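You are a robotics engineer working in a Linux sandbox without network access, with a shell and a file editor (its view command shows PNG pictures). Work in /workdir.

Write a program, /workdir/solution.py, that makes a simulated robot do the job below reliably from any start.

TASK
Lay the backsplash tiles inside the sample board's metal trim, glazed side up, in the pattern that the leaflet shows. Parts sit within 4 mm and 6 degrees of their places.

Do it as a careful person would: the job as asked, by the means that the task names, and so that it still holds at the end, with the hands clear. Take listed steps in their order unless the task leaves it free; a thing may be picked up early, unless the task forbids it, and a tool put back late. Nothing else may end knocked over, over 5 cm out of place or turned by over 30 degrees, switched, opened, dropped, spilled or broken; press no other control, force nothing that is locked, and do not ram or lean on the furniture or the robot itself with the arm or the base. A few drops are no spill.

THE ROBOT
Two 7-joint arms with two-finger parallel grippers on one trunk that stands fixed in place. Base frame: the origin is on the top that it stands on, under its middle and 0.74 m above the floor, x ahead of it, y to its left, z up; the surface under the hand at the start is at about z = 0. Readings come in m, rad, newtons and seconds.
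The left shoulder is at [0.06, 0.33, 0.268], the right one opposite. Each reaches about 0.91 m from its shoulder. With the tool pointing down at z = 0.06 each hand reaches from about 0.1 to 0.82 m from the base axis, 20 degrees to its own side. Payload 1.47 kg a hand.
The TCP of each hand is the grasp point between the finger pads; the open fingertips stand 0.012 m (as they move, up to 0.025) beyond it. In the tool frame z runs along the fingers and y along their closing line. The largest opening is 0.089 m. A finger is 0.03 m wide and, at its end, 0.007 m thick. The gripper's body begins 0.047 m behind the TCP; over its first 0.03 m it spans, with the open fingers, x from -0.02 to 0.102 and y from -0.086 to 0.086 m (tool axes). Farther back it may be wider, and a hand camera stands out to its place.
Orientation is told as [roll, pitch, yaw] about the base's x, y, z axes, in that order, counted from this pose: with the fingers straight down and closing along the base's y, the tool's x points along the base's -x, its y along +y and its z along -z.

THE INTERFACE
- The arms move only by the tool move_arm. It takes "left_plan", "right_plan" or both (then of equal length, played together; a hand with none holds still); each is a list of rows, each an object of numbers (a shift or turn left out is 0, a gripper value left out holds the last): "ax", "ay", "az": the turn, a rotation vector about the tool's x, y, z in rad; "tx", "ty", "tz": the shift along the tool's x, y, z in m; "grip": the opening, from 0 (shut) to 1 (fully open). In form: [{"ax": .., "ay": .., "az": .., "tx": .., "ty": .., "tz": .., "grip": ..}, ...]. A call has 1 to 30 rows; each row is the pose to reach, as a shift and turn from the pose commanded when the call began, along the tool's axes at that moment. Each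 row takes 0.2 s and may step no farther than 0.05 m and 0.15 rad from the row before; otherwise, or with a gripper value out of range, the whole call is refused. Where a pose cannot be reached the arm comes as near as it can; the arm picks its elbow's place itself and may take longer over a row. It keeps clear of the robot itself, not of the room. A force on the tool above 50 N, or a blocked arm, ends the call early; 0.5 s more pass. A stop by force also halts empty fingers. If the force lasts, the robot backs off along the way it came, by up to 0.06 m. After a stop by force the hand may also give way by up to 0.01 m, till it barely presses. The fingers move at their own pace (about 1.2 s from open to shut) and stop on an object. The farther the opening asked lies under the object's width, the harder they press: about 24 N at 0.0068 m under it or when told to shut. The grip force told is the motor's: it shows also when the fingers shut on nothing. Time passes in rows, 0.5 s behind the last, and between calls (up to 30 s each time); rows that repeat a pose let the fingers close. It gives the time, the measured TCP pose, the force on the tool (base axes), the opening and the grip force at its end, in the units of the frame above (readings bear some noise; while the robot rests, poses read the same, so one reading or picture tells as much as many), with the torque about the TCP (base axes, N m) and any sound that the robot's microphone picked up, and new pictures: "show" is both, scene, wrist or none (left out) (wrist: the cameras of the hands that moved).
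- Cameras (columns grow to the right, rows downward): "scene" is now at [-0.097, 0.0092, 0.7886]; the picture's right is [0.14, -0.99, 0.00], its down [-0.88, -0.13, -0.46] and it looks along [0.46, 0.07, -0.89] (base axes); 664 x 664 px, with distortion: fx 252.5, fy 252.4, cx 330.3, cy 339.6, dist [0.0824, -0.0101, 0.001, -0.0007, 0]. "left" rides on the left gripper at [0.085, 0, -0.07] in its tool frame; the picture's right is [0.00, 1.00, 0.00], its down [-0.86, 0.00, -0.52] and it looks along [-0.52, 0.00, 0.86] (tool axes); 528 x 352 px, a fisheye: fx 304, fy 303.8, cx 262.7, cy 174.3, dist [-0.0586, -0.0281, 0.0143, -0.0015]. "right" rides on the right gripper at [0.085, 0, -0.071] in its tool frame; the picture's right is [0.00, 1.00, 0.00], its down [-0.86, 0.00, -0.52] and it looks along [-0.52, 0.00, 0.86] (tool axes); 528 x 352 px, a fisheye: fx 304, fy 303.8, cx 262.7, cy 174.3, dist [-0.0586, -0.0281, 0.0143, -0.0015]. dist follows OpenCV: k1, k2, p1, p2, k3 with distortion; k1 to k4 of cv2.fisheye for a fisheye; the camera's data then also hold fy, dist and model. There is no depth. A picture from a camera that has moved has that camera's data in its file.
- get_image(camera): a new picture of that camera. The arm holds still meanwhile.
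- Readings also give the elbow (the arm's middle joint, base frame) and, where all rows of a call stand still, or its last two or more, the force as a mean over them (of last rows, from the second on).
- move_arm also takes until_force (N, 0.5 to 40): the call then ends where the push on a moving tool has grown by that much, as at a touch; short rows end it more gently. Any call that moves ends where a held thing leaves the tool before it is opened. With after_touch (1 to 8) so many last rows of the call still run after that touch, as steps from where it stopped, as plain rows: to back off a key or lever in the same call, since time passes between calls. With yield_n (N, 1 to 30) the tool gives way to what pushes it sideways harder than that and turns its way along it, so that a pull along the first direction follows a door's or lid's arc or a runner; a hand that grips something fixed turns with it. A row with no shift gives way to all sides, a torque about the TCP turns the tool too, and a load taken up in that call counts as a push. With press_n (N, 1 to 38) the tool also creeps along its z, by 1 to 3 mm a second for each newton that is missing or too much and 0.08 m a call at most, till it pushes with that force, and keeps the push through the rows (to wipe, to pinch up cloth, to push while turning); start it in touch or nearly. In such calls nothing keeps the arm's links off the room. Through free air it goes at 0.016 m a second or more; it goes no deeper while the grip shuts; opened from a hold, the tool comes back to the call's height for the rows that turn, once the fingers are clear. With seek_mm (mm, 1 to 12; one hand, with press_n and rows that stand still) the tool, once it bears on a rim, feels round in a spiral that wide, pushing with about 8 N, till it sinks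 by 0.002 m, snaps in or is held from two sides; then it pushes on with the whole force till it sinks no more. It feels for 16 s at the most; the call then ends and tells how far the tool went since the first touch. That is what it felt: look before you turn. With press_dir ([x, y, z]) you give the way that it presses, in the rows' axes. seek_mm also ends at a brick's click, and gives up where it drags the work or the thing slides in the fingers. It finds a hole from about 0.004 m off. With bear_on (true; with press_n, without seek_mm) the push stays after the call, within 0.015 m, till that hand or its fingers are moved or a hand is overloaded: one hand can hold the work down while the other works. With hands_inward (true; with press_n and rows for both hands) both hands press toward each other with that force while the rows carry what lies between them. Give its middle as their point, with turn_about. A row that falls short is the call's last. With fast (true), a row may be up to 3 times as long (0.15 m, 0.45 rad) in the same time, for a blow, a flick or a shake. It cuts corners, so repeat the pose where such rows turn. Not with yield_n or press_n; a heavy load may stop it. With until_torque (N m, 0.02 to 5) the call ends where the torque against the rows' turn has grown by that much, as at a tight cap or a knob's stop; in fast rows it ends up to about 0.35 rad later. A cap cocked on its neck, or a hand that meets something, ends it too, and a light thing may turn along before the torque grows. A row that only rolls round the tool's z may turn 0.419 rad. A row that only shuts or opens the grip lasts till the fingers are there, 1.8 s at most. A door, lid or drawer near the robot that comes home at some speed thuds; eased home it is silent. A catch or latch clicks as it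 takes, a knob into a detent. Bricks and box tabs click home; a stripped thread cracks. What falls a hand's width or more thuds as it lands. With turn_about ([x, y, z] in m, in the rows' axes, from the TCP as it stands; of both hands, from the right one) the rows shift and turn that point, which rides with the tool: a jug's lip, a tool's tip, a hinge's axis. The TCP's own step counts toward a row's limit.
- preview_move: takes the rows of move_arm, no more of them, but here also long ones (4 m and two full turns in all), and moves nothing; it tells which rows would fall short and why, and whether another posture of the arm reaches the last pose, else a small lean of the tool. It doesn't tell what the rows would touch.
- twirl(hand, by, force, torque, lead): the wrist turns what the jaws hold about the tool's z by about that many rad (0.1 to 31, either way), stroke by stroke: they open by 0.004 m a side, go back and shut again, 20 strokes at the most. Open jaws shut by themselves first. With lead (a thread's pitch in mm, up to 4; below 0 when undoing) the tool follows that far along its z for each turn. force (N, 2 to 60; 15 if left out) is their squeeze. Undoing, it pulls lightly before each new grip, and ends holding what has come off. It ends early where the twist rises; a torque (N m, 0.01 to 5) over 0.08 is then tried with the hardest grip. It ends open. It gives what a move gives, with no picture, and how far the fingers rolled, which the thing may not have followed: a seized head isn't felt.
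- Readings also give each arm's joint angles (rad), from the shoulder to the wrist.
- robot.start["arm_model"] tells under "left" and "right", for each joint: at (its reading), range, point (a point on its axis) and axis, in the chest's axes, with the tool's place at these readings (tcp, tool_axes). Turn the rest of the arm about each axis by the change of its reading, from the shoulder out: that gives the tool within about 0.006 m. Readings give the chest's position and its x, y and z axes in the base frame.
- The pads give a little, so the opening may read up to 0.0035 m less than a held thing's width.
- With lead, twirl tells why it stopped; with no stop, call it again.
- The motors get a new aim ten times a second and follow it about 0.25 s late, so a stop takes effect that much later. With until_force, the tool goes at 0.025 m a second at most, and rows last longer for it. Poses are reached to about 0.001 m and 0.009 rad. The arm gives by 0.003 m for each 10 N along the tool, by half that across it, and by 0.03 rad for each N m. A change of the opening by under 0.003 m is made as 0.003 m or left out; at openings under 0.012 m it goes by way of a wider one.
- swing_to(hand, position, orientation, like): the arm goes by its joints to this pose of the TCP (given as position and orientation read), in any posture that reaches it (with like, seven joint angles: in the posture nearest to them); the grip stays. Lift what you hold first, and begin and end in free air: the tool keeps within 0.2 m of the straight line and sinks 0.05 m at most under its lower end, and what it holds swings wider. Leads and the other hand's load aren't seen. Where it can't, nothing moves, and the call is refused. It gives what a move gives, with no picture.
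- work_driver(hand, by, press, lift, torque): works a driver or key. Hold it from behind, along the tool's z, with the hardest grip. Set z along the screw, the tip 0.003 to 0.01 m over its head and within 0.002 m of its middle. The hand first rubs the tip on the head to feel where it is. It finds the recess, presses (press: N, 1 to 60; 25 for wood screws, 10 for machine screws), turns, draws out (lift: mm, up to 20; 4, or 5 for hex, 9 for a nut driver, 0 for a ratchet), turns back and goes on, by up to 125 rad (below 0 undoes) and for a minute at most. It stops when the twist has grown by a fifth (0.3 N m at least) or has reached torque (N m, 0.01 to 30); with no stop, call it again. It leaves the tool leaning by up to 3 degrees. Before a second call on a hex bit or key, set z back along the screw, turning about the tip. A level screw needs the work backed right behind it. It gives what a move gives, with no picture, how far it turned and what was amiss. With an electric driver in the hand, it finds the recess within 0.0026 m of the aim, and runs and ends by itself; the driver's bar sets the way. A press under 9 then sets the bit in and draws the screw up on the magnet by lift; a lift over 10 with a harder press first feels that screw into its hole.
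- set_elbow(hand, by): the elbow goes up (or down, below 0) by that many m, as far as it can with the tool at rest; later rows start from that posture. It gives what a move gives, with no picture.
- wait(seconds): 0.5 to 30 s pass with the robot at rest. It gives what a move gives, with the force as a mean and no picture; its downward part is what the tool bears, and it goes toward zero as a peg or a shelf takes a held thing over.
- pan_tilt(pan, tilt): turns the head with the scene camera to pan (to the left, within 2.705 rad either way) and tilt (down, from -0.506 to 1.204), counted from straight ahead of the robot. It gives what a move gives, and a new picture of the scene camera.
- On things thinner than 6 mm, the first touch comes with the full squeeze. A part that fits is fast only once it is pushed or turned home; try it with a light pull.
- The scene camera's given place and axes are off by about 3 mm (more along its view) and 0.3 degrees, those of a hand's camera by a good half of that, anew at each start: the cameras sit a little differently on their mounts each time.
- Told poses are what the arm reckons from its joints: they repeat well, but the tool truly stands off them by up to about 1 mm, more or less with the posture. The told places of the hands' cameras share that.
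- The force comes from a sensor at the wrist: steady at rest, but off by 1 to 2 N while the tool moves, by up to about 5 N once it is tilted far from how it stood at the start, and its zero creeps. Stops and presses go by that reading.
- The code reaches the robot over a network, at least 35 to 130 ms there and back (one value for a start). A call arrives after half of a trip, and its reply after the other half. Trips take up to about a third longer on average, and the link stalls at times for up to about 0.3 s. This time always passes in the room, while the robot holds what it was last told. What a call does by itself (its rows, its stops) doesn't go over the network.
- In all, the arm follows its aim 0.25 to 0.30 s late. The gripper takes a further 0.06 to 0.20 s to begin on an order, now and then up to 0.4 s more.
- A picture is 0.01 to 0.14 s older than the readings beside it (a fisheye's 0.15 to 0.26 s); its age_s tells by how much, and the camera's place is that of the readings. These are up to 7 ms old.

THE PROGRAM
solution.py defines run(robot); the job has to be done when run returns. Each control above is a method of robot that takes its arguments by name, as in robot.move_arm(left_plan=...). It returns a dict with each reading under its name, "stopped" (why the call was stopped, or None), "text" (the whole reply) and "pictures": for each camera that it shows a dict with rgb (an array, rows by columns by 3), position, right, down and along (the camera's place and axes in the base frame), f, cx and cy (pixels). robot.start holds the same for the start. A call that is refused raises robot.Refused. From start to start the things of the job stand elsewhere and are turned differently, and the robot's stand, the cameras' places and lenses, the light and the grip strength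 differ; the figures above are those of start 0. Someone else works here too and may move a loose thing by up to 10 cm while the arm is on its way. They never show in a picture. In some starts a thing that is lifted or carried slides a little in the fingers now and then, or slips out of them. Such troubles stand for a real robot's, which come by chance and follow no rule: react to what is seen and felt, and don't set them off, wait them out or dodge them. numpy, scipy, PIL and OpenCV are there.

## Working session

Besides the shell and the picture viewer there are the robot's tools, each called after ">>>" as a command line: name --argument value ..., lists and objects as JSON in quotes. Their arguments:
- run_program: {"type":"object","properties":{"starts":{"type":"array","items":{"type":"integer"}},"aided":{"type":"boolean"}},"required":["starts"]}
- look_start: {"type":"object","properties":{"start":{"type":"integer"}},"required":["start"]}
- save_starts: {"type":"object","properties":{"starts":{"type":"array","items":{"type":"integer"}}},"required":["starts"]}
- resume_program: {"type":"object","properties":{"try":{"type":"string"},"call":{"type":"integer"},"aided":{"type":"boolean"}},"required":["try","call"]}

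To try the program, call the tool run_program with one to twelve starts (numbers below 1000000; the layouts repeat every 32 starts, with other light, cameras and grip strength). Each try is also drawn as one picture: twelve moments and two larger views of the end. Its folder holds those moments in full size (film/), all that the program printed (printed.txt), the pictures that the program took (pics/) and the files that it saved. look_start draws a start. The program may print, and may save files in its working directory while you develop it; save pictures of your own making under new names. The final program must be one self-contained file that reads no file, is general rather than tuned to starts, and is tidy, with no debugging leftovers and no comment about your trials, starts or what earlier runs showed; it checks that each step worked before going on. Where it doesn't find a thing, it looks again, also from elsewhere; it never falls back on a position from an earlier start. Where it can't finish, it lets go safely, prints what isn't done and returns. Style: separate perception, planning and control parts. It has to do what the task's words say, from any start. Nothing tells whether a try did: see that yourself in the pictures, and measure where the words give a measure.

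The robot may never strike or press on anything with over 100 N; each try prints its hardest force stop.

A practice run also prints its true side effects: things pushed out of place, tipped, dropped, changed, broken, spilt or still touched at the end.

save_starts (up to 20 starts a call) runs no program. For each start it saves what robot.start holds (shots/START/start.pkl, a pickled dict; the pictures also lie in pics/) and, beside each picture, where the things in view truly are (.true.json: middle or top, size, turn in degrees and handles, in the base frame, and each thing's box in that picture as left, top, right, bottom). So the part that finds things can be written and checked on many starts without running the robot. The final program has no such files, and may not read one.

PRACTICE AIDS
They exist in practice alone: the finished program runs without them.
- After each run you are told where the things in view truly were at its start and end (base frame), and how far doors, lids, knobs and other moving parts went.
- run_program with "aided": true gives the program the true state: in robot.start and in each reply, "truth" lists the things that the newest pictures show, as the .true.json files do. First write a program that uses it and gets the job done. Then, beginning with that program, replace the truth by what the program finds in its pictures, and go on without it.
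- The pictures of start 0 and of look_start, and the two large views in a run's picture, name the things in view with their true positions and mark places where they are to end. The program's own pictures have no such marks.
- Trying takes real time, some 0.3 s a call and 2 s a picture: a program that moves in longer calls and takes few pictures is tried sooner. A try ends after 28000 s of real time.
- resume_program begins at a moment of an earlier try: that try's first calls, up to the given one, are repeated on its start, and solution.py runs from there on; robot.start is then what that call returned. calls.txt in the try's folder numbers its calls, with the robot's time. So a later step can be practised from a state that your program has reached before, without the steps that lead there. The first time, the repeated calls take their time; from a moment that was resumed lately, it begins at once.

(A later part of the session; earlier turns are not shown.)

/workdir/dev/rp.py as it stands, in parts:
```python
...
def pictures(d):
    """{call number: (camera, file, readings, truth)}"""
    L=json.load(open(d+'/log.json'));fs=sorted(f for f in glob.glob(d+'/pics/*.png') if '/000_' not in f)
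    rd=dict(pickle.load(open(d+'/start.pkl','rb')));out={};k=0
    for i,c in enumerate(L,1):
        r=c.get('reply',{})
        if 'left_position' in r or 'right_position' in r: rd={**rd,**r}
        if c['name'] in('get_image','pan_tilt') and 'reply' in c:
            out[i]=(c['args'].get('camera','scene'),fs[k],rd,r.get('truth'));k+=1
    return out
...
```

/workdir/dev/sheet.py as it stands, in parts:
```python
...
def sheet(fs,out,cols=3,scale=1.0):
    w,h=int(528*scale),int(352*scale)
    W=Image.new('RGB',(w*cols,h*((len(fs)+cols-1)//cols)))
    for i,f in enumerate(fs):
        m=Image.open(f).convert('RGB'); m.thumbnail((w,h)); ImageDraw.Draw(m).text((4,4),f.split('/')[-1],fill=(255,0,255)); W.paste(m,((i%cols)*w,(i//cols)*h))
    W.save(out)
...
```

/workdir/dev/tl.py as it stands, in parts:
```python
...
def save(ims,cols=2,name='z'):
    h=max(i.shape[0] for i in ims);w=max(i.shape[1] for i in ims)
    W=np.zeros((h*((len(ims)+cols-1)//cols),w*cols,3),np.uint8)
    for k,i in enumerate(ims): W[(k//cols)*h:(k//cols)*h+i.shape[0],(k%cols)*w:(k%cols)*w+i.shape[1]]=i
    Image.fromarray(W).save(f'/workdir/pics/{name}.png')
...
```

View /workdir/keep/r28/115/film.png

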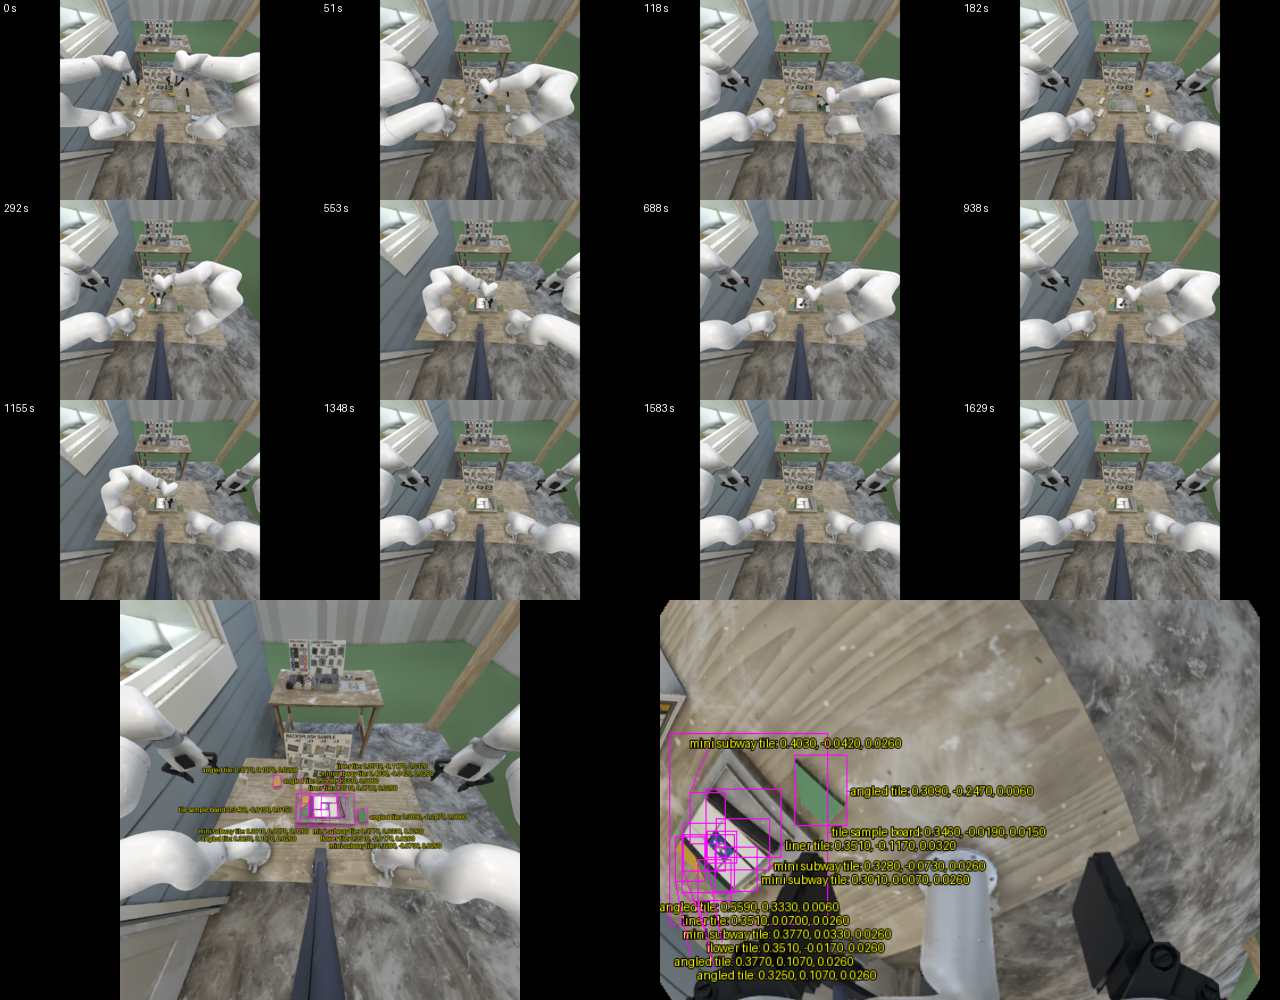

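```bash
cd /workdir; sed -n 193,330p /tmp/t115.txt
```

```text
fill 7
 drag right Drag right white(184.0 -399.6 12.0 | 165.59 t0.0)q0.89 touch(189.5 -403.5 37.2 | 60.30 t23.6) by [ 0.0665 -0.0444]
   #274 picture right t 420.4
  update white (184.0 -399.6 12.0 | 165.59 t0.0) -> white(183.8 -399.9 12.0 | 165.60 t0.0)q0.95 on board 
  #277 stop: touch [0.1896, -0.4035, 0.0361] F [0.3, 0.1, 0.3] w 0.0 []
  #278 stop: None [0.2003, -0.4111, 0.0361] F [-1.9, 3.8, 9.1] w 0.0 []
  #279 stop: None [0.2141, -0.4205, 0.0364] F [-1.8, 0.8, 4.6] w 0.0 []
  #280 stop: None [0.2268, -0.429, 0.0365] F [0.1, -0.9, 3.6] w 0.0 []
  #281 stop: None [0.2365, -0.4356, 0.0368] F [-1.4, 0.5, 6.4] w 0.0 []
  #282 stop: None [0.249, -0.4445, 0.0366] F [-1.4, 0.3, 6.4] w 0.0 []
   #286 picture right t 442.3
  update white (250.4 -444.5 12.0 | 165.60 t0.0) -> white(248.1 -443.2 12.0 | 166.24 t0.0)q0.97 on board 
 carry right Carry right white(248.1 -443.2 12.0 | 166.24 t0.0)q0.89 hold(0.0 0.0 18.6 | 90.00 t0.0) o0.063 c0.00 to(327.3 -67.8 32.0 | -89.33 t0.0) s
  pick right white(248.1 -443.2 12.0 | 166.24 t0.0)q0.89 [(0.0 0.0 18.6 | 90.00 t0.0), 0.063, 0.0]
   #289 picture right t 445.9
   update white (248.1 -443.2 12.0 | 166.24 t0.0) -> white(248.5 -443.3 12.0 | 166.14 t0.0)q0.92 on board 
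  -> (-0.1 0.0 18.9 | 90.00 t0.0)
  DROP white (304.6 -44.2 59.0 | -71.81 t0.0)
  put_away right white(248.5 -443.3 12.0 | 166.14 t0.0)q0.89 (-0.1 0.0 18.9 | 90.00 t0.0) [(248.5 -443.3 12.0 | 166.14 t0.0)]
      #299 picture right t 462.7
     choose_tiles  -> [white(301.1 -65.6 42.7 | 106.79 t2.9)q0.83]
 carry right Carry right white(301.1 -65.6 42.7 | 106.79 t2.9)q0.83 hold(0.0 0.0 18.6 | -90.00 t0.0) o0.063 c0.00 to(327.3 -67.8 32.0 | 90.67 t0.0) sl
  pick right white(301.1 -65.6 42.7 | 106.79 t2.9)q0.83 [(0.0 0.0 18.6 | -90.00 t0.0), 0.063, 0.0]
   #302 picture right t 467.1
   update white (301.1 -65.6 42.7 | 106.79 t2.9) -> white(301.2 -65.7 42.7 | 107.05 t2.7)q0.78 on board (47.6 -51.1 42.7 | -163.61 t2.7)
  -> (0.3 0.0 18.5 | -90.00 t0.0)
  insert right white(301.2 -65.7 42.7 | 107.05 t2.7)q0.83 (0.3 0.0 18.5 | -90.00 t0.0) 7
   #307 picture right t 474.3
   refit_held . white (326.9 -67.5 59.4 | 91.01 t0.3) -> (326.8 -67.9 59.5 | 91.01 t0.3)
   entry [2.1 0. ] after []
   #310 stop: stopped in row 5 (right hand): the held thing left the tool [0.3278, -0.0714, 0.0568] F [0.3, 0.4, 0.1] w 0.0 []
  -> [(0.1 0.5 18.4 | -90.00 t0.0), True]
  seat right white(301.2 -65.7 42.7 | 107.05 t2.7)q0.83 (0.1 0.5 18.4 | -90.00 t0.0) 7
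   #315 stop: touch [0.3269, -0.0683, 0.0564] F [-1.1, -1.0, 5.0] w 0.0 []
   #317 picture right t 487.9
   laid 7 -1.7,-0.1,0.0 -> None
    #320 picture right t 490.4
   laid 7 -1.7,-0.1,0.0 -> None
   feels_laid white(327.5 -68.2 32.0 | 90.35 t0.0)q1.00
    #323 stop: touch [0.326, -0.0681, 0.0565] F [-0.3, -0.1, 0.9] w 0.0 []
fill 8
 carry left Carry left liner(364.5 523.0 12.0 | 138.55 t0.0)q0.96 hold(0.0 0.0 20.7 | -90.00 t0.0) o0.038 c0.00 to(352.9 -107.3 32.0 | 90.34 t0.0) slo
  pick left liner(364.5 523.0 12.0 | 138.55 t0.0)q0.96 [(0.0 0.0 20.7 | -90.00 t0.0), 0.038, 0.0]
   #328 picture left t 506.6
   update liner (364.5 523.0 12.0 | 138.55 t0.0) -> liner(364.2 527.3 12.0 | 138.70 t0.0)q0.85 on board 
  -> (-0.2 0.0 20.8 | -90.00 t0.0)
  insert left liner(364.2 527.3 12.0 | 138.70 t0.0)q0.96 (-0.2 0.0 20.8 | -90.00 t0.0) 8
   #333 picture left t 517.6
   refit_held . liner (352.1 -107.4 57.2 | 90.32 t0.0) -> (351.5 -107.4 57.4 | 90.21 t0.0)
   entry [0.9 0. ] after []
   #338 stop: touch [0.3534, -0.1062, 0.0639] F [0.5, 0.2, -0.3] w 0.024 []
   #340 picture left t 524.6
   refit_held . liner (352.4 -105.6 55.6 | 90.66 t0.0) -> (352.5 -105.7 55.7 | 90.79 t0.0)
   entry [1.2 1.5] after [array([ 0.8, -0.1, 11.6])]
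   #347 stop: touch [0.3556, -0.1071, 0.0639] F [0.3, 0.0, -0.1] w 0.024 []
   #349 picture left t 533.1
   refit_held . liner (354.7 -106.1 55.6 | 90.79 t0.1) -> (354.8 -106.3 55.6 | 90.77 t0.1)
   entry [ 1.5 -1.8] after [array([ 1.6,  2. , 11.7])]
   #353 stop: touch [0.3516, -0.1069, 0.0641] F [0.5, 0.5, -0.2] w 0.024 []
   #355 picture left t 539.1
   refit_held . liner (351.0 -107.1 55.4 | 90.77 t0.1) -> (351.0 -106.8 55.2 | 90.72 t0.1)
   entry [1.8 0.3] after [array([ 1.7, -1.9, 11.9])]
   #359 stop: touch [0.354, -0.1071, 0.0642] F [0.3, 0.2, -0.2] w 0.024 []
   #361 picture left t 544.8
   refit_held . liner (353.3 -106.7 55.3 | 90.72 t0.3) -> (353.8 -106.7 55.3 | 90.76 t0.3)
   entry [ 1.5 -1.8] after [array([ 1.6,  0.5, 11.8])]
   #364 stop: touch [0.3523, -0.1073, 0.0644] F [0.5, 0.3, -1.0] w 0.024 []
   #366 picture left t 549.9
   refit_held . liner (351.1 -107.0 56.2 | 90.48 t0.1) -> (351.4 -107.0 56.2 | 90.51 t0.1)
   entry [1.5 2.1] after [array([ 1.9, -1.5, 12. ])]
   #368 stop: touch [0.3557, -0.1072, 0.0641] F [0.5, 0.3, -0.1] w 0.024 []
  -> [(-0.8 -0.1 20.7 | -90.01 t0.0), False]
  put_away left liner(364.2 527.3 12.0 | 138.70 t0.0)q0.96 (-0.8 -0.1 20.7 | -90.01 t0.0) [(364.2 527.3 12.0 | 138.70 t0.0)]
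   set_down left liner(364.2 527.3 12.0 | 138.70 t0.0)q0.96 (-0.8 -0.1 20.7 | -90.01 t0.0) (364.2 527.3 12.0 | 138.70 t0.0)
    #372 stop: touch [0.3649, 0.5272, 0.0355] F [0.3, 0.3, -0.2] w 0.0232 []
    #375 picture left t 566.1
    update liner (364.2 526.5 12.0 | 138.92 t0.0) -> liner(364.6 526.5 12.0 | 138.98 t0.0)q0.83 on board 
  check_board 
    #378 picture left t 569.8
   laid 0 -1.0,-1.7,0.1 -> -0.7,-0.2,0.1
   laid 1 -0.7,0.4,0.3 -> -0.8,0.6,0.1
   laid 2 -0.9,-0.6,-0.0 -> -0.9,-0.6,-0.0
   laid 3 -1.3,0.8,0.0 -> -1.5,0.6,0.2
   laid 4 -0.9,-1.0,-0.1 -> -0.8,-1.0,-0.0
   laid 5 -1.8,-1.2,0.0 -> -3.1,-2.5,0.2
    #381 picture left t 571.6
   laid 5 -1.8,-1.2,0.0 -> -3.1,-1.9,0.3
    #384 picture left t 573.0
   update flower (350.7 -15.8 32.0 | 0.70 t0.0) -> flower(350.5 -14.9 32.0 | 0.91 t0.0)q0.82 on board (-2.7 -1.5 32.0 | 90.23 t0.0)
    #387 picture left t 574.9
   laid 6 -1.7,0.8,0.1 -> -1.7,0.6,0.2
   laid 7 -1.7,-0.1,0.0 -> None
    #390 picture left t 576.5
   laid 7 -1.7,-0.1,0.0 -> None
   feels_laid white(327.1 -66.0 32.0 | 90.67 t0.0)q1.00
    #395 stop: touch [0.3285, -0.0659, 0.0563] F [0.0, 0.2, 1.1] w 0.0 []
 carry left Carry left liner(364.6 526.5 12.0 | 138.98 t0.0)q0.96 hold(0.0 15.0 20.7 | -90.00 t0.0) o0.038 c0.22 to(352.7 -104.9 32.0 | 90.67 t0.0) sl
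  pick left liner(364.6 526.5 12.0 | 138.98 t0.0)q0.96 [(0.0 15.0 20.7 | -90.00 t0.0), 0.038, 0.22499999999999998]
   #400 picture left t 599.8
   update liner (364.6 526.5 12.0 | 138.98 t0.0) -> liner(364.6 526.6 12.0 | 138.90 t0.0)q0.81 on board 
  -> (14.8 -0.0 20.9 | -90.00 t0.0)
  insert left liner(364.6 526.6 12.0 | 138.90 t0.0)q0.96 (14.8 -0.0 20.9 | -90.00 t0.0) 8
   #406 picture left t 611.4
   refit_held . liner (353.5 -104.8 57.5 | 90.66 t0.2) -> (352.6 -104.7 57.8 | 90.64 t0.2)
   entry [0.9 0. ] after []
   #411 stop: touch [0.3391, -0.1069, 0.0642] F [0.4, 0.0, -0.2] w 0.024 []
   #413 picture left t 618.2
   refit_held . liner (352.3 -107.1 55.7 | 90.19 t0.0) -> (352.1 -107.0 55.3 | 90.12 t0.0)
   entry [ 1.2 -1.8] after [array([ 1.2,  0.2, 11.9])]
   #420 stop: touch [0.3369, -0.1071, 0.0643] F [0.1, 0.1, -0.3] w 0.024 []
   #422 picture left t 626.6
   refit_held . liner (350.0 -106.9 55.1 | 90.64 t0.1) -> (350.7 -107.1 55.3 | 90.64 t0.1)
   entry [1.2 1.8] after [array([ 1.4, -2.1, 11.6])]
   #424 stop: touch [0.3414, -0.1071, 0.0643] F [0.3, 0.0, -0.2] w 0.024 []
   #426 picture left t 630.7
   refit_held . liner (354.8 -106.8 55.5 | 90.64 t0.1) -> (355.1 -106.6 55.7 | 90.67 t0.1)
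   entry [1.5 0. ] after [array([ 1.6,  2.4, 11.8])]
   #433 stop: touch [0.3395, -0.108, 0.0643] F [-0.1, 0.6, 0.0] w 0.024 []
   #435 picture left t 639.0
   refit_held . liner (353.2 -107.0 55.9 | 90.67 t0.3) -> (353.6 -107.2 55.8 | 90.64 t0.3)
   entry [ 1.5 -1.8] after [array([ 2.2,  0.5, 12. ])]
   #442 stop: touch [0.3372, -0.1076, 0.0641] F [0.1, 0.9, 0.0] w 0.024 []
   #444 picture left t 647.4
   refit_held . liner (350.3 -106.8 55.6 | 90.64 t0.0) -> (351.0 -106.6 55.7 | 90.66 t0.0)
   entry [1.5 2.1] after [array([ 2.2, -1.6, 11.6])]
   #451 stop: touch [0.3413, -0.1077, 0.0641] F [0.3, 0.1, -0.1] w 0.024 []
  -> [(13.8 -0.1 20.7 | -89.93 t0.0), False]
  put_away left liner(364.6 526.6 12.0 | 138.90 t0.0)q0.96 (13.8 -0.1 20.7 | -89.93 t0.0) [(364.6 526.6 12.0 | 138.90 t0.0)]
   set_down left liner(364.6 526.6 12.0 | 138.90 t0.0)q0.96 (13.8 -0.1 20.7 | -89.93 t0.0) (364.6 526.6 12.0 | 138.90 t0.0)
    #455 stop: touch [0.3557, 0.5163, 0.0326] F [-0.3, 0.4, -0.6] w 0.024 []
    #458 picture left t 667.5
    update liner (364.7 526.8 12.0 | 138.84 t0.0) -> liner(365.3 527.9 12.0 | 138.93 t0.0)q0.85 on board 
  check_board 
    #461 picture left t 671.2
   laid 0 -0.8,-0.7,0.1 -> -0.8,-0.2,0.2
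   laid 1 -0.8,0.6,0.1 -> -0.9,0.6,0.1
   laid 2 -0.9,-0.6,-0.0 -> -0.9,-0.6,-0.0
   laid 3 -1.5,0.7,0.2 -> -1.5,0.6,0.2
```

```bash
cd /workdir; cat dev/p2c_close.py; sed -n 330,749p /tmp/t115.txt | grep -v "refit_held\|entry\|picture\|stop: touch\|laid [0-6] \|  pick\|^  ->" | cut -c1-140 | head -120
```

```text
# ----------------------------------------------------------------------------
# Perception: measuring at close range
# ----------------------------------------------------------------------------

MOUNT_PLAY = [0.002] * 3 + [0.003] * 3


def calibrate_hand(views, board):
    """The board's pose and a hand camera's true mount, from views with different turns of the hand."""
    fits = []
    for pose in board_yaws(board):
        rough = EdgeFitter(views[:1], BOARD_EDGES, pose, planar(0.01, 0.05)).search(planar(0.014, 0.03)).refine()
        fitter = EdgeFitter(views, BOARD_EDGES, rough.pose, planar(0.01, 0.05, 0.0003, 0.0005) + MOUNT_PLAY)
        fits.append(fitter.refine((6, 4, 2.5, 1.5, 1.0, 0.7)))
    return max(fits, key=lambda fit: fit.quality)


def calibrate_head(view, board):
    """The head camera's true mount, from the board at its known place."""
    fitter = EdgeFitter([view], BOARD_EDGES, board, [0] * 6 + [0.003] * 3 + [0.004] * 3)
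    return fitter.search([0] * 6 + [0.012, 0.012]).refine().mount


def levelled(pose, z, about=(0.0, 0.0)):
    """The level pose at a height that agrees with this one at a point of its own."""
    return flat(*apply(pose, (*about, 0))[:2], z, yaw_of(pose)) @ flat(-about[0], -about[1])


def refit_board(view, scene, about, others=(), landmarks=False):
    """The board's pose as this view shows it around one of its points, or None if it isn't there.

    "others" are tiles that hide some of it. With "landmarks" the bright laid tiles count as part of it.
    """
    hiding = [tile.corners for tile in others]
    faces = [edge._replace(weight=0.6) for slot, pose in scene.laid.items()
             if landmarks and PATTERN[slot].kind != "liner" for edge in face_edges(PATTERN[slot].kind, 1, pose)]

    def fitter(shift, turn):
        return EdgeFitter([view], BOARD_EDGES, scene.board, planar(shift, turn, 0.0005, 0.002),
                          hiding + [tile.corners for tile in scene.laid_tiles()]).add([view], faces, hiding)

    fit = fitter(0.0006, 0.002).refine((2.5, 1.5, 1.0, 0.7))
    if fit.quality < 0.6:
        wider = fitter(0.005, 0.03).search(planar(0.008, 0.03)).refine()
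        fit = wider if wider.quality > fit.quality + 0.1 else fit
    return levelled(fit.pose, 0.0, about) if fit.quality > 0.42 else None


def refit_laid(view, scene, slot, shift=0.003):
    """A laid tile's pose on the board as this view shows it, or None if it isn't seen there."""
    kind, pose = PATTERN[slot].kind, scene.laid[slot]
    if kind != "liner":
        fitter = EdgeFitter([view], face_edges(kind, 1), scene.board @ pose, planar(0.002, 0.04))
        tile = judge_tile(view, kind, fitter.search(planar(shift, 12 * shift)).refine())
        return inverse(scene.board) @ tile.pose if tile.quality > 0.35 else None
    # A liner is as dark as the joints: only a side that borders on the bare board tells where it lies.
    bare = [edge for edge in face_edges(kind, -1)[1::2]
            if all(outside_by(outline, apply(pose, (edge.start + edge.end) / 2 - 0.008 * edge.inward)) > 0
                   for outline in scene.laid_outlines(slot))]
    if bare:
        fitter = EdgeFitter([view], bare, scene.board @ pose, (0.002, 0, 0, 0, 0, 0.02))
        fit = fitter.search((shift, 0, 0, 0, 0, 8 * shift)).refine()
        pose = inverse(scene.board) @ fit.pose if fit.quality > 0.4 else None
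    return pose if pose is not None and glaze_mark(view, kind, scene.board @ pose) > 0.5 else None


def refit_held(view, kind, expected):
    """The pose of the tile between the fingers, where it can slide and tip, or None if it isn't seen."""
    edges = tile_edges(kind)
    firm = EdgeFitter([view], edges, expected, (0.001, 0.003, 0.0004, 0, 0, 0.006)).search((0.0016, 0.004)).refine()
    centred = expected @ flat((inverse(expected) @ firm.pose)[0, 3], 0)
    fitter = EdgeFitter([view], edges, centred, (0.0007, 0.01, 0.003, 0.08, 0, 0.006))
    slid = fitter.search((0, 0.014, 0.005, 0.2)).refine()
    best = slid if slid.quality > firm.quality + 0.12 else firm
    return best.pose if best.quality > 0.45 else None


def steadied(kind, known, measured):
    """A held tile's pose as measured anew. A liner's ends show badly: a small slide along it is taken for noise."""
    slide = (inverse(measured) @ known)[1, 3]
    return measured @ flat(0, slide) if kind == "liner" and abs(slide) < 0.0035 else measured


   laid 7 -1.7,-0.1,0.0 -> None
   laid 7 -1.7,-0.1,0.0 -> None
   feels_laid white(327.0 -66.3 32.0 | 90.66 t0.0)q1.00
 carry left Carry left liner(365.3 527.9 12.0 | 138.93 t0.0)q0.96 hold(0.0 -15.0 20.7 | -90.00 t0.0) o0.038 c0.22 to(352.6 -105.2 32.0 | 90.
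   update liner (365.3 527.9 12.0 | 138.93 t0.0) -> liner(365.8 527.6 12.0 | 139.03 t0.0)q0.80 on board 
  insert left liner(365.8 527.6 12.0 | 139.03 t0.0)q0.96 (-14.4 0.0 20.5 | -90.00 t0.0) 8
  put_away left liner(365.8 527.6 12.0 | 139.03 t0.0)q0.96 (-15.4 -0.1 20.2 | -89.95 t0.0) [(365.8 527.6 12.0 | 139.03 t0.0)]
   set_down left liner(365.8 527.6 12.0 | 139.03 t0.0)q0.96 (-15.4 -0.1 20.2 | -89.95 t0.0) (365.8 527.6 12.0 | 139.03 t0.0)
    update liner (366.2 527.6 12.0 | 138.92 t0.0) -> liner(366.4 528.0 12.0 | 139.00 t0.0)q0.85 on board 
  check_board 
   laid 7 -1.7,-0.1,0.0 -> None
   laid 7 -1.7,-0.1,0.0 -> None
   feels_laid white(327.0 -66.2 32.0 | 90.67 t0.0)q1.00
 carry left Carry left liner(366.4 528.0 12.0 | 139.00 t0.0)q0.96 hold(0.0 30.0 20.7 | -90.00 t0.0) o0.038 c0.45 to(352.6 -105.1 32.0 | 90.6
   update liner (366.4 528.0 12.0 | 139.00 t0.0) -> liner(366.5 528.1 12.0 | 138.96 t0.0)q0.64 on board 
  insert left liner(366.5 528.1 12.0 | 138.96 t0.0)q0.96 (29.6 -0.0 20.7 | -90.00 t0.0) 8
  put_away left liner(366.5 528.1 12.0 | 138.96 t0.0)q0.96 (29.7 0.2 22.5 | -90.02 t2.7) [(366.5 528.1 12.0 | 138.96 t0.0)]
   set_down left liner(366.5 528.1 12.0 | 138.96 t0.0)q0.96 (29.7 0.2 22.5 | -90.02 t2.7) (366.5 528.1 12.0 | 138.96 t0.0)
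    update liner (366.5 527.9 12.0 | 138.80 t0.0) -> liner(365.8 526.7 12.0 | 138.87 t0.0)q0.64 on board 
  check_board 
   laid 7 -1.7,-0.1,0.0 -> None
   laid 7 -1.7,-0.1,0.0 -> None
   feels_laid white(326.8 -66.1 32.0 | 90.66 t0.0)q1.00
 carry left Carry left liner(365.8 526.7 12.0 | 138.87 t0.0)q0.96 hold(0.0 -30.0 20.7 | -90.00 t0.0) o0.038 c0.45 to(352.4 -105.1 32.0 | 90.
   update liner (365.8 526.7 12.0 | 138.87 t0.0) -> liner(366.1 527.0 12.0 | 138.80 t0.0)q0.77 on board 
  insert left liner(366.1 527.0 12.0 | 138.80 t0.0)q0.96 (-30.0 0.0 20.1 | -90.00 t0.0) 8
  put_away left liner(366.1 527.0 12.0 | 138.80 t0.0)q0.96 (-31.8 0.0 25.2 | -89.93 t6.9) [(366.1 527.0 12.0 | 138.80 t0.0)]
   set_down left liner(366.1 527.0 12.0 | 138.80 t0.0)q0.96 (-31.8 0.0 25.2 | -89.93 t6.9) (366.1 527.0 12.0 | 138.80 t0.0)
    update liner (366.5 526.4 12.0 | 138.73 t0.0) -> liner(367.2 527.5 12.0 | 138.92 t0.0)q0.79 on board 
  check_board 
   laid 7 -1.7,-0.1,0.0 -> None
   laid 7 -1.7,-0.1,0.0 -> None
   feels_laid white(327.1 -65.9 32.0 | 90.69 t0.0)q1.00
 carry left Carry left liner(367.2 527.5 12.0 | 138.92 t0.0)q0.96 hold(0.0 15.0 20.7 | 90.00 t0.0) o0.038 c0.22 to(352.8 -104.8 32.0 | 90.69
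   update liner (367.2 527.5 12.0 | 138.92 t0.0) -> liner(367.9 529.0 12.0 | 138.83 t0.0)q0.86 on board 
  insert left liner(367.9 529.0 12.0 | 138.83 t0.0)q0.96 (-15.2 0.0 21.1 | 90.00 t0.0) 8
  put_away left liner(367.9 529.0 12.0 | 138.83 t0.0)q0.96 (-14.2 1.0 23.4 | 89.90 t2.7) [(367.9 529.0 12.0 | 138.83 t0.0)]
   set_down left liner(367.9 529.0 12.0 | 138.83 t0.0)q0.96 (-14.2 1.0 23.4 | 89.90 t2.7) (367.9 529.0 12.0 | 138.83 t0.0)
    update liner (368.1 527.5 12.0 | 138.79 t0.0) -> liner(369.3 527.3 12.0 | 138.82 t0.0)q0.78 on board 
  check_board 
   laid 7 -1.7,-0.1,0.0 -> None
   laid 7 -1.7,-0.1,0.0 -> None
   feels_laid white(326.9 -66.3 32.0 | 90.25 t0.0)q1.00
 carry left Carry left liner(369.3 527.3 12.0 | 138.82 t0.0)q0.96 hold(0.0 30.0 20.7 | 90.00 t0.0) o0.038 c0.45 to(352.2 -105.3 32.0 | 90.24
   update liner (369.3 527.3 12.0 | 138.82 t0.0) -> liner(368.9 526.6 12.0 | 138.83 t0.0)q0.89 on board 
  insert left liner(368.9 526.6 12.0 | 138.83 t0.0)q0.96 (-30.4 0.0 21.2 | 90.00 t0.0) 8
  put_away left liner(368.9 526.6 12.0 | 138.83 t0.0)q0.96 (-31.0 0.8 21.4 | 89.97 t0.0) [(368.9 526.6 12.0 | 138.83 t0.0)]
   set_down left liner(368.9 526.6 12.0 | 138.83 t0.0)q0.96 (-31.0 0.8 21.4 | 89.97 t0.0) (368.9 526.6 12.0 | 138.83 t0.0)
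    update liner (369.4 525.6 12.0 | 138.62 t0.0) -> liner(369.3 525.2 12.0 | 138.59 t0.0)q0.67 on board 
  check_board 
   laid 7 -1.7,-0.1,0.0 -> None
   laid 7 -1.7,-0.1,0.0 -> None
   feels_laid white(326.8 -66.1 32.0 | 90.65 t0.0)q1.00
 carry left Carry left liner(369.3 525.2 12.0 | 138.59 t0.0)q0.96 hold(0.0 0.0 20.7 | -90.00 t0.0) o0.038 c1.00 to(352.4 -105.1 32.0 | 90.64
   update liner (369.3 525.2 12.0 | 138.59 t0.0) -> liner(369.1 524.2 12.0 | 138.60 t0.0)q0.80 on board 
  insert left liner(369.1 524.2 12.0 | 138.60 t0.0)q0.96 (0.3 0.0 20.9 | -90.00 t0.0) 8
   #814 stop: stopped in row 3 (left hand): the held thing left the tool [0.3514, -0.107, 0.0787] F [0.5, 0.8, -0.3] w 0.0 []
  put_away left liner(369.1 524.2 12.0 | 138.60 t0.0)q0.96 (-0.6 0.1 22.5 | -89.95 t0.0) [(369.1 524.2 12.0 | 138.60 t0.0)]
     choose_tiles  -> [liner(353.3 -115.1 37.3 | -88.01 t3.0)q0.64]
 drag right Drag right liner(353.3 -115.1 37.3 | -88.01 t3.0)q0.64 touch(351.8 -115.2 61.6 | 126.30 t0.0) by [-0.0005  0.0113]
  #823 stop: None [0.3523, -0.1048, 0.0561] F [0.1, -4.4, 7.1] w 0.0 []
  laid 8 -0.7,1.1,1.3 -> 2.7,1.1,1.9
fill 9
 carry left Carry left yellow(559.0 335.7 12.0 | -71.35 t0.0)q0.94 hold(0.0 -16.0 18.6 | 90.00 t0.0) o0.063 c0.00 to(327.7 -145.1 32.0 | -89
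   update yellow (559.0 335.7 12.0 | -71.35 t0.0) -> yellow(557.5 335.2 12.0 | -71.19 t0.0)q0.84 on board 
  insert left yellow(557.5 335.2 12.0 | -71.19 t0.0)q0.94 (16.3 -0.0 18.3 | 90.00 t0.0) 9
  put_away left yellow(557.5 335.2 12.0 | -71.19 t0.0)q0.94 (16.1 -0.0 18.2 | 89.73 t0.0) [(557.5 335.2 12.0 | -71.19 t0.0)]
   set_down left yellow(557.5 335.2 12.0 | -71.19 t0.0)q0.94 (16.1 -0.0 18.2 | 89.73 t0.0) (557.5 335.2 12.0 | -71.19 t0.0)
    update yellow (558.3 334.3 12.0 | -70.90 t0.0) -> yellow(557.8 334.2 12.0 | -71.53 t0.0)q0.86 on board 
  check_board 
   laid 8 1.7,1.1,1.8 -> 3.7,1.2,2.2
   laid 8 1.7,1.1,1.8 -> 6.1,1.2,2.2
   update liner (353.9 -106.9 32.0 | -87.60 t0.0) -> liner(353.5 -106.0 32.0 | -87.33 t0.0)q0.73 on board (88.2 0.7 32.0 | 2.03 t0.0)
   laid 7 -1.7,-0.1,0.0 -> None
   laid 7 -1.7,-0.1,0.0 -> 3.5,1.0,3.0
   update white (326.8 -66.0 32.0 | 90.67 t0.0) -> white(328.4 -71.2 32.0 | 93.66 t0.0)q0.94 on board (53.5 -23.6 32.0 | -177.00 t0.0)
 choose_tiles  -> [liner(352.5 -109.5 32.0 | 93.42 t0.0)q0.94, yellow(558.7 334.8 12.0 | -71.55 t0.0)q0.93, white(327.8 -73.1 32.0 | -85.81 
 drag right Drag right liner(352.5 -109.5 32.0 | 93.42 t0.0)q0.94 touch(351.2 -112.6 56.4 | 126.68 t0.0) by [-0.   -0.02]
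  update liner (352.5 -109.5 32.0 | 93.42 t0.0) -> liner(354.6 -110.6 32.0 | 92.56 t0.0)q0.75 on board (93.2 2.1 32.0 | -178.10 t0.0)
  #907 stop: None [0.355, -0.1318, 0.0563] F [0.6, 2.9, 4.5] w 0.0 []
  update liner (356.3 -128.7 32.0 | 92.56 t0.0) -> liner(351.4 -124.7 33.6 | 101.84 t9.8)q0.59 on board (107.3 -1.3 33.6 | -168.82 t9.8)
 carry right Carry right liner(351.4 -124.7 33.6 | 101.84 t9.8)q0.94 hold(0.0 0.0 20.7 | -90.00 t0.0) o0.032 c0.45 to(150.0 5.0 12.0 | 146.8
   update liner (351.4 -124.7 33.6 | 101.84 t9.8) -> liner(352.1 -125.4 32.0 | 101.80 t0.0)q0.73 on board (108.0 -0.5 32.0 | -168.86 t0.0)
   update white (327.8 -73.1 32.0 | -85.81 t0.0) -> white(328.2 -73.9 32.0 | -86.70 t0.0)q0.69 on board (56.2 -23.9 32.0 | 2.64 t0.0)
  put_away right liner(352.1 -125.4 32.0 | 101.80 t0.0)q0.94 (-0.2 0.0 20.2 | -90.00 t0.0) [(150.0 5.0 12.0 | 146.84 t0.0)]
   #918 stop: stopped in row 3 (right hand): the held thing left the tool [0.3366, -0.116, 0.0931] F [0.5, 0.3, -0.2] w 0.0 []
     choose_tiles  -> [liner on edge(351.3 -138.3 44.0 | 103.31 t0.0)q0.71]
 choose_tiles  -> [yellow(558.7 335.0 12.0 | -71.54 t0.0)q0.93, white(329.2 -72.8 32.0 | -85.65 t0.0)q0.87, green(310.0 -248.2 12.0 | -82.89
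 carry right Carry right liner(351.8 -143.7 38.4 | 97.76 t22.4)q0.78 hold(0.0 0.0 20.7 | -90.00 t0.0) o0.038 c0.00 to(150.0 -25.0 12.0 | 142
   update liner (351.8 -143.7 38.4 | 97.76 t22.4) -> liner(353.8 -150.5 41.6 | 90.95 t22.3)q0.39 on board (133.1 0.8 41.6 | -179.71 t22.3)
   refute liner(351.8 -143.7 38.4 | 97.76 t22.4)q0.78
      choose_tiles  -> [liner on edge(352.6 -138.2 44.0 | 103.35 t0.0)q0.75]
 choose_tiles  -> [yellow(558.8 335.0 12.0 | -71.42 t0.0)q0.93, white(328.2 -72.8 32.0 | -85.69 t0.0)q0.92, green(310.0 -248.3 12.0 | -82.76
 drag right Drag right liner on edge(344.7 -141.0 44.0 | 103.37 t0.0)q0.76 touch(344.7 -141.0 68.4 | 123.52 t0.0) by [0.   0.02]
  update liner on edge (344.7 -141.0 44.0 | 103.37 t0.0) -> liner on edge(350.5 -138.9 44.0 | 103.40 t0.0)q0.72 on board (121.4 -2.4 44.0 | 
  #943 stop: None [0.3508, -0.1189, 0.0683] F [-0.6, -1.1, 6.6] w 0.0 []
  update liner on edge (350.8 -118.9 44.0 | 103.40 t0.0) -> liner on edge(350.9 -119.2 44.0 | 102.49 t0.0)q0.72 on board (101.8 -1.7 44.0 | 
 choose_tiles  -> [yellow(558.7 335.1 12.0 | -71.43 t0.0)q0.93, white(328.3 -72.9 32.0 | -85.39 t0.0)q0.93, green(310.1 -248.3 12.0 | -82.91
 carry right Carry right liner(351.2 -120.4 36.8 | 98.86 t3.6)q0.87 hold(0.0 -30.0 20.7 | -90.00 t0.0) o0.038 c0.45 to(150.0 -25.0 12.0 | 14
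   update liner (351.2 -120.4 36.8 | 98.86 t3.6) -> liner(354.7 -110.3 32.0 | 102.38 t0.0)q0.34 on board (92.9 2.2 32.0 | -168.28 t0.0)
   refute liner(351.2 -120.4 36.8 | 98.86 t3.6)q0.87
      choose_tiles  -> [liner on edge(351.8 -119.1 44.0 | 102.48 t0.0)q0.75]
 choose_tiles  -> [yellow(558.7 335.1 12.0 | -71.45 t0.0)q0.93, white(328.1 -72.9 32.0 | -85.66 t0.0)q0.92, green(310.0 -248.3 12.0 | -83.06
 choose_tiles  -> [yellow(558.7 335.1 12.0 | -71.40 t0.0)q0.93, green(310.2 -248.3 12.0 | -83.16 t0.0)q0.88, white(329.2 -72.8 32.0 | -85.40
 choose_tiles  -> [yellow(558.7 335.0 12.0 | -71.54 t0.0)q0.93, white(329.2 -72.8 32.0 | -85.47 t0.0)q0.88, green(310.0 -248.0 12.0 | -82.74
 choose_tiles  -> [yellow(558.6 335.0 12.0 | -71.55 t0.0)q0.93, white(329.1 -72.8 32.0 | -85.45 t0.0)q0.88, green(310.1 -248.2 12.0 | -83.08
 drag right Drag right liner(352.9 -108.6 32.0 | -85.92 t0.0)q0.70 touch(351.6 -111.7 56.4 | 126.76 t0.0) by [-0.   -0.02]
  update liner (352.9 -108.6 32.0 | -85.92 t0.0) -> liner(354.4 -109.0 32.0 | -85.31 t0.0)q0.43 on board (91.6 1.9 32.0 | 4.03 t0.0)
  refute liner(352.9 -108.6 32.0 | -85.92 t0.0)q0.70
     choose_tiles  -> [liner on edge(352.1 -119.4 44.0 | 102.52 t0.0)q0.76]
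 choose_tiles  -> [yellow(558.7 335.1 12.0 | -71.40 t0.0)q0.93, white(328.4 -72.9 32.0 | -85.16 t0.0)q0.92, green(310.1 -248.2 12.0 | -83.03
```

```bash
cd /workdir/dev; python3 - <<'E'
from rp import *
P=pictures('../keep/r28/115')
from PIL import Image
ims=[Image.open(P[n][1]).convert('RGB') for n in (317,320,387,390)]
W=Image.new('RGB',(528*2,352*2))
for i,im in enumerate(ims): W.paste(im,((i%2)*528,(i//2)*352))
W=W.resize((1584,1056));W.save('../pics/sheet.png')
E
```

```text
(no output)
```

View /workdir/pics/sheet.png

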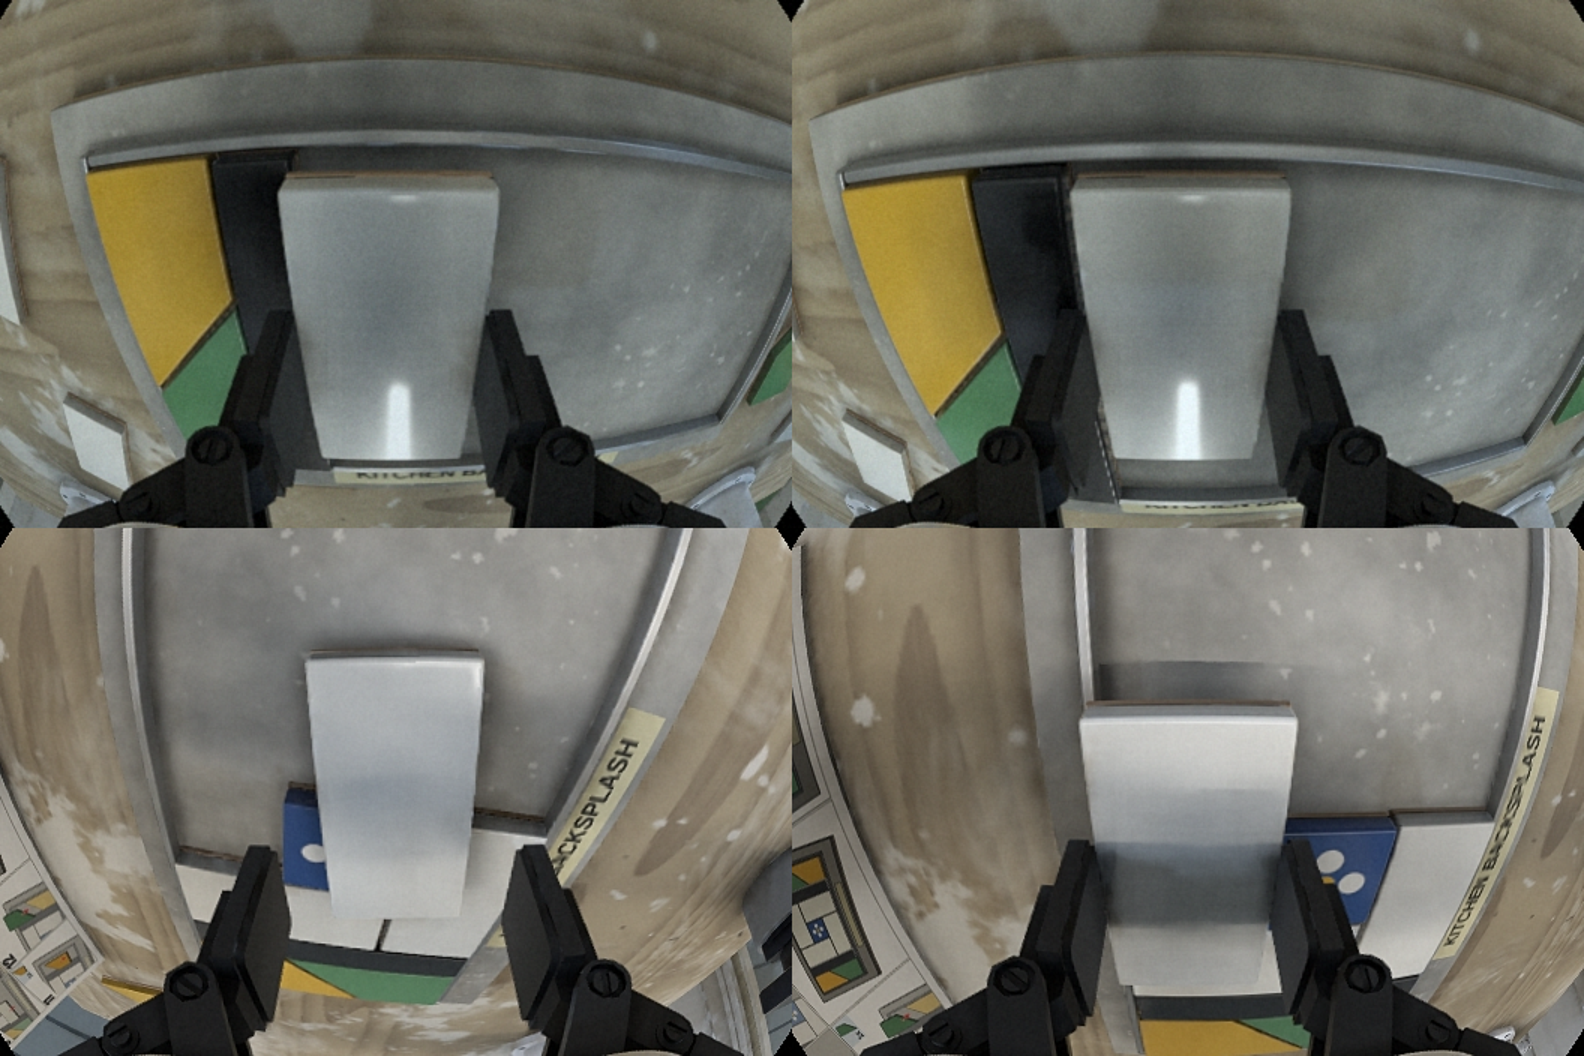

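```bash
cd /workdir/dev; sed -i "s|fs=sorted(f for f in glob.glob(d+'/pics/\*.png') if '/000_' not in f)|fs=sorted((f for f in glob.glob(d+'/pics/*.png') if '/000_' not in f),key=lambda f:int(f.split('/')[-1].split('_')[0]))|" rp.py; cat > sh4.py <<'E'
from rp import *
import sys
P=pictures('../keep/'+sys.argv[1])
from PIL import Image
ims=[Image.open(P[int(n)][1]).convert('RGB') for n in sys.argv[2:]]
W=Image.new('RGB',(528*2,352*((len(ims)+1)//2)))
for i,im in enumerate(ims): W.paste(im,((i%2)*528,(i//2)*352))
W=W.resize((int(W.width*1.3),int(W.height*1.3)));W.save('../pics/sheet.png')
E
python3 sh4.py r28/115 317 320 387 390
```

```text
(no output)
```

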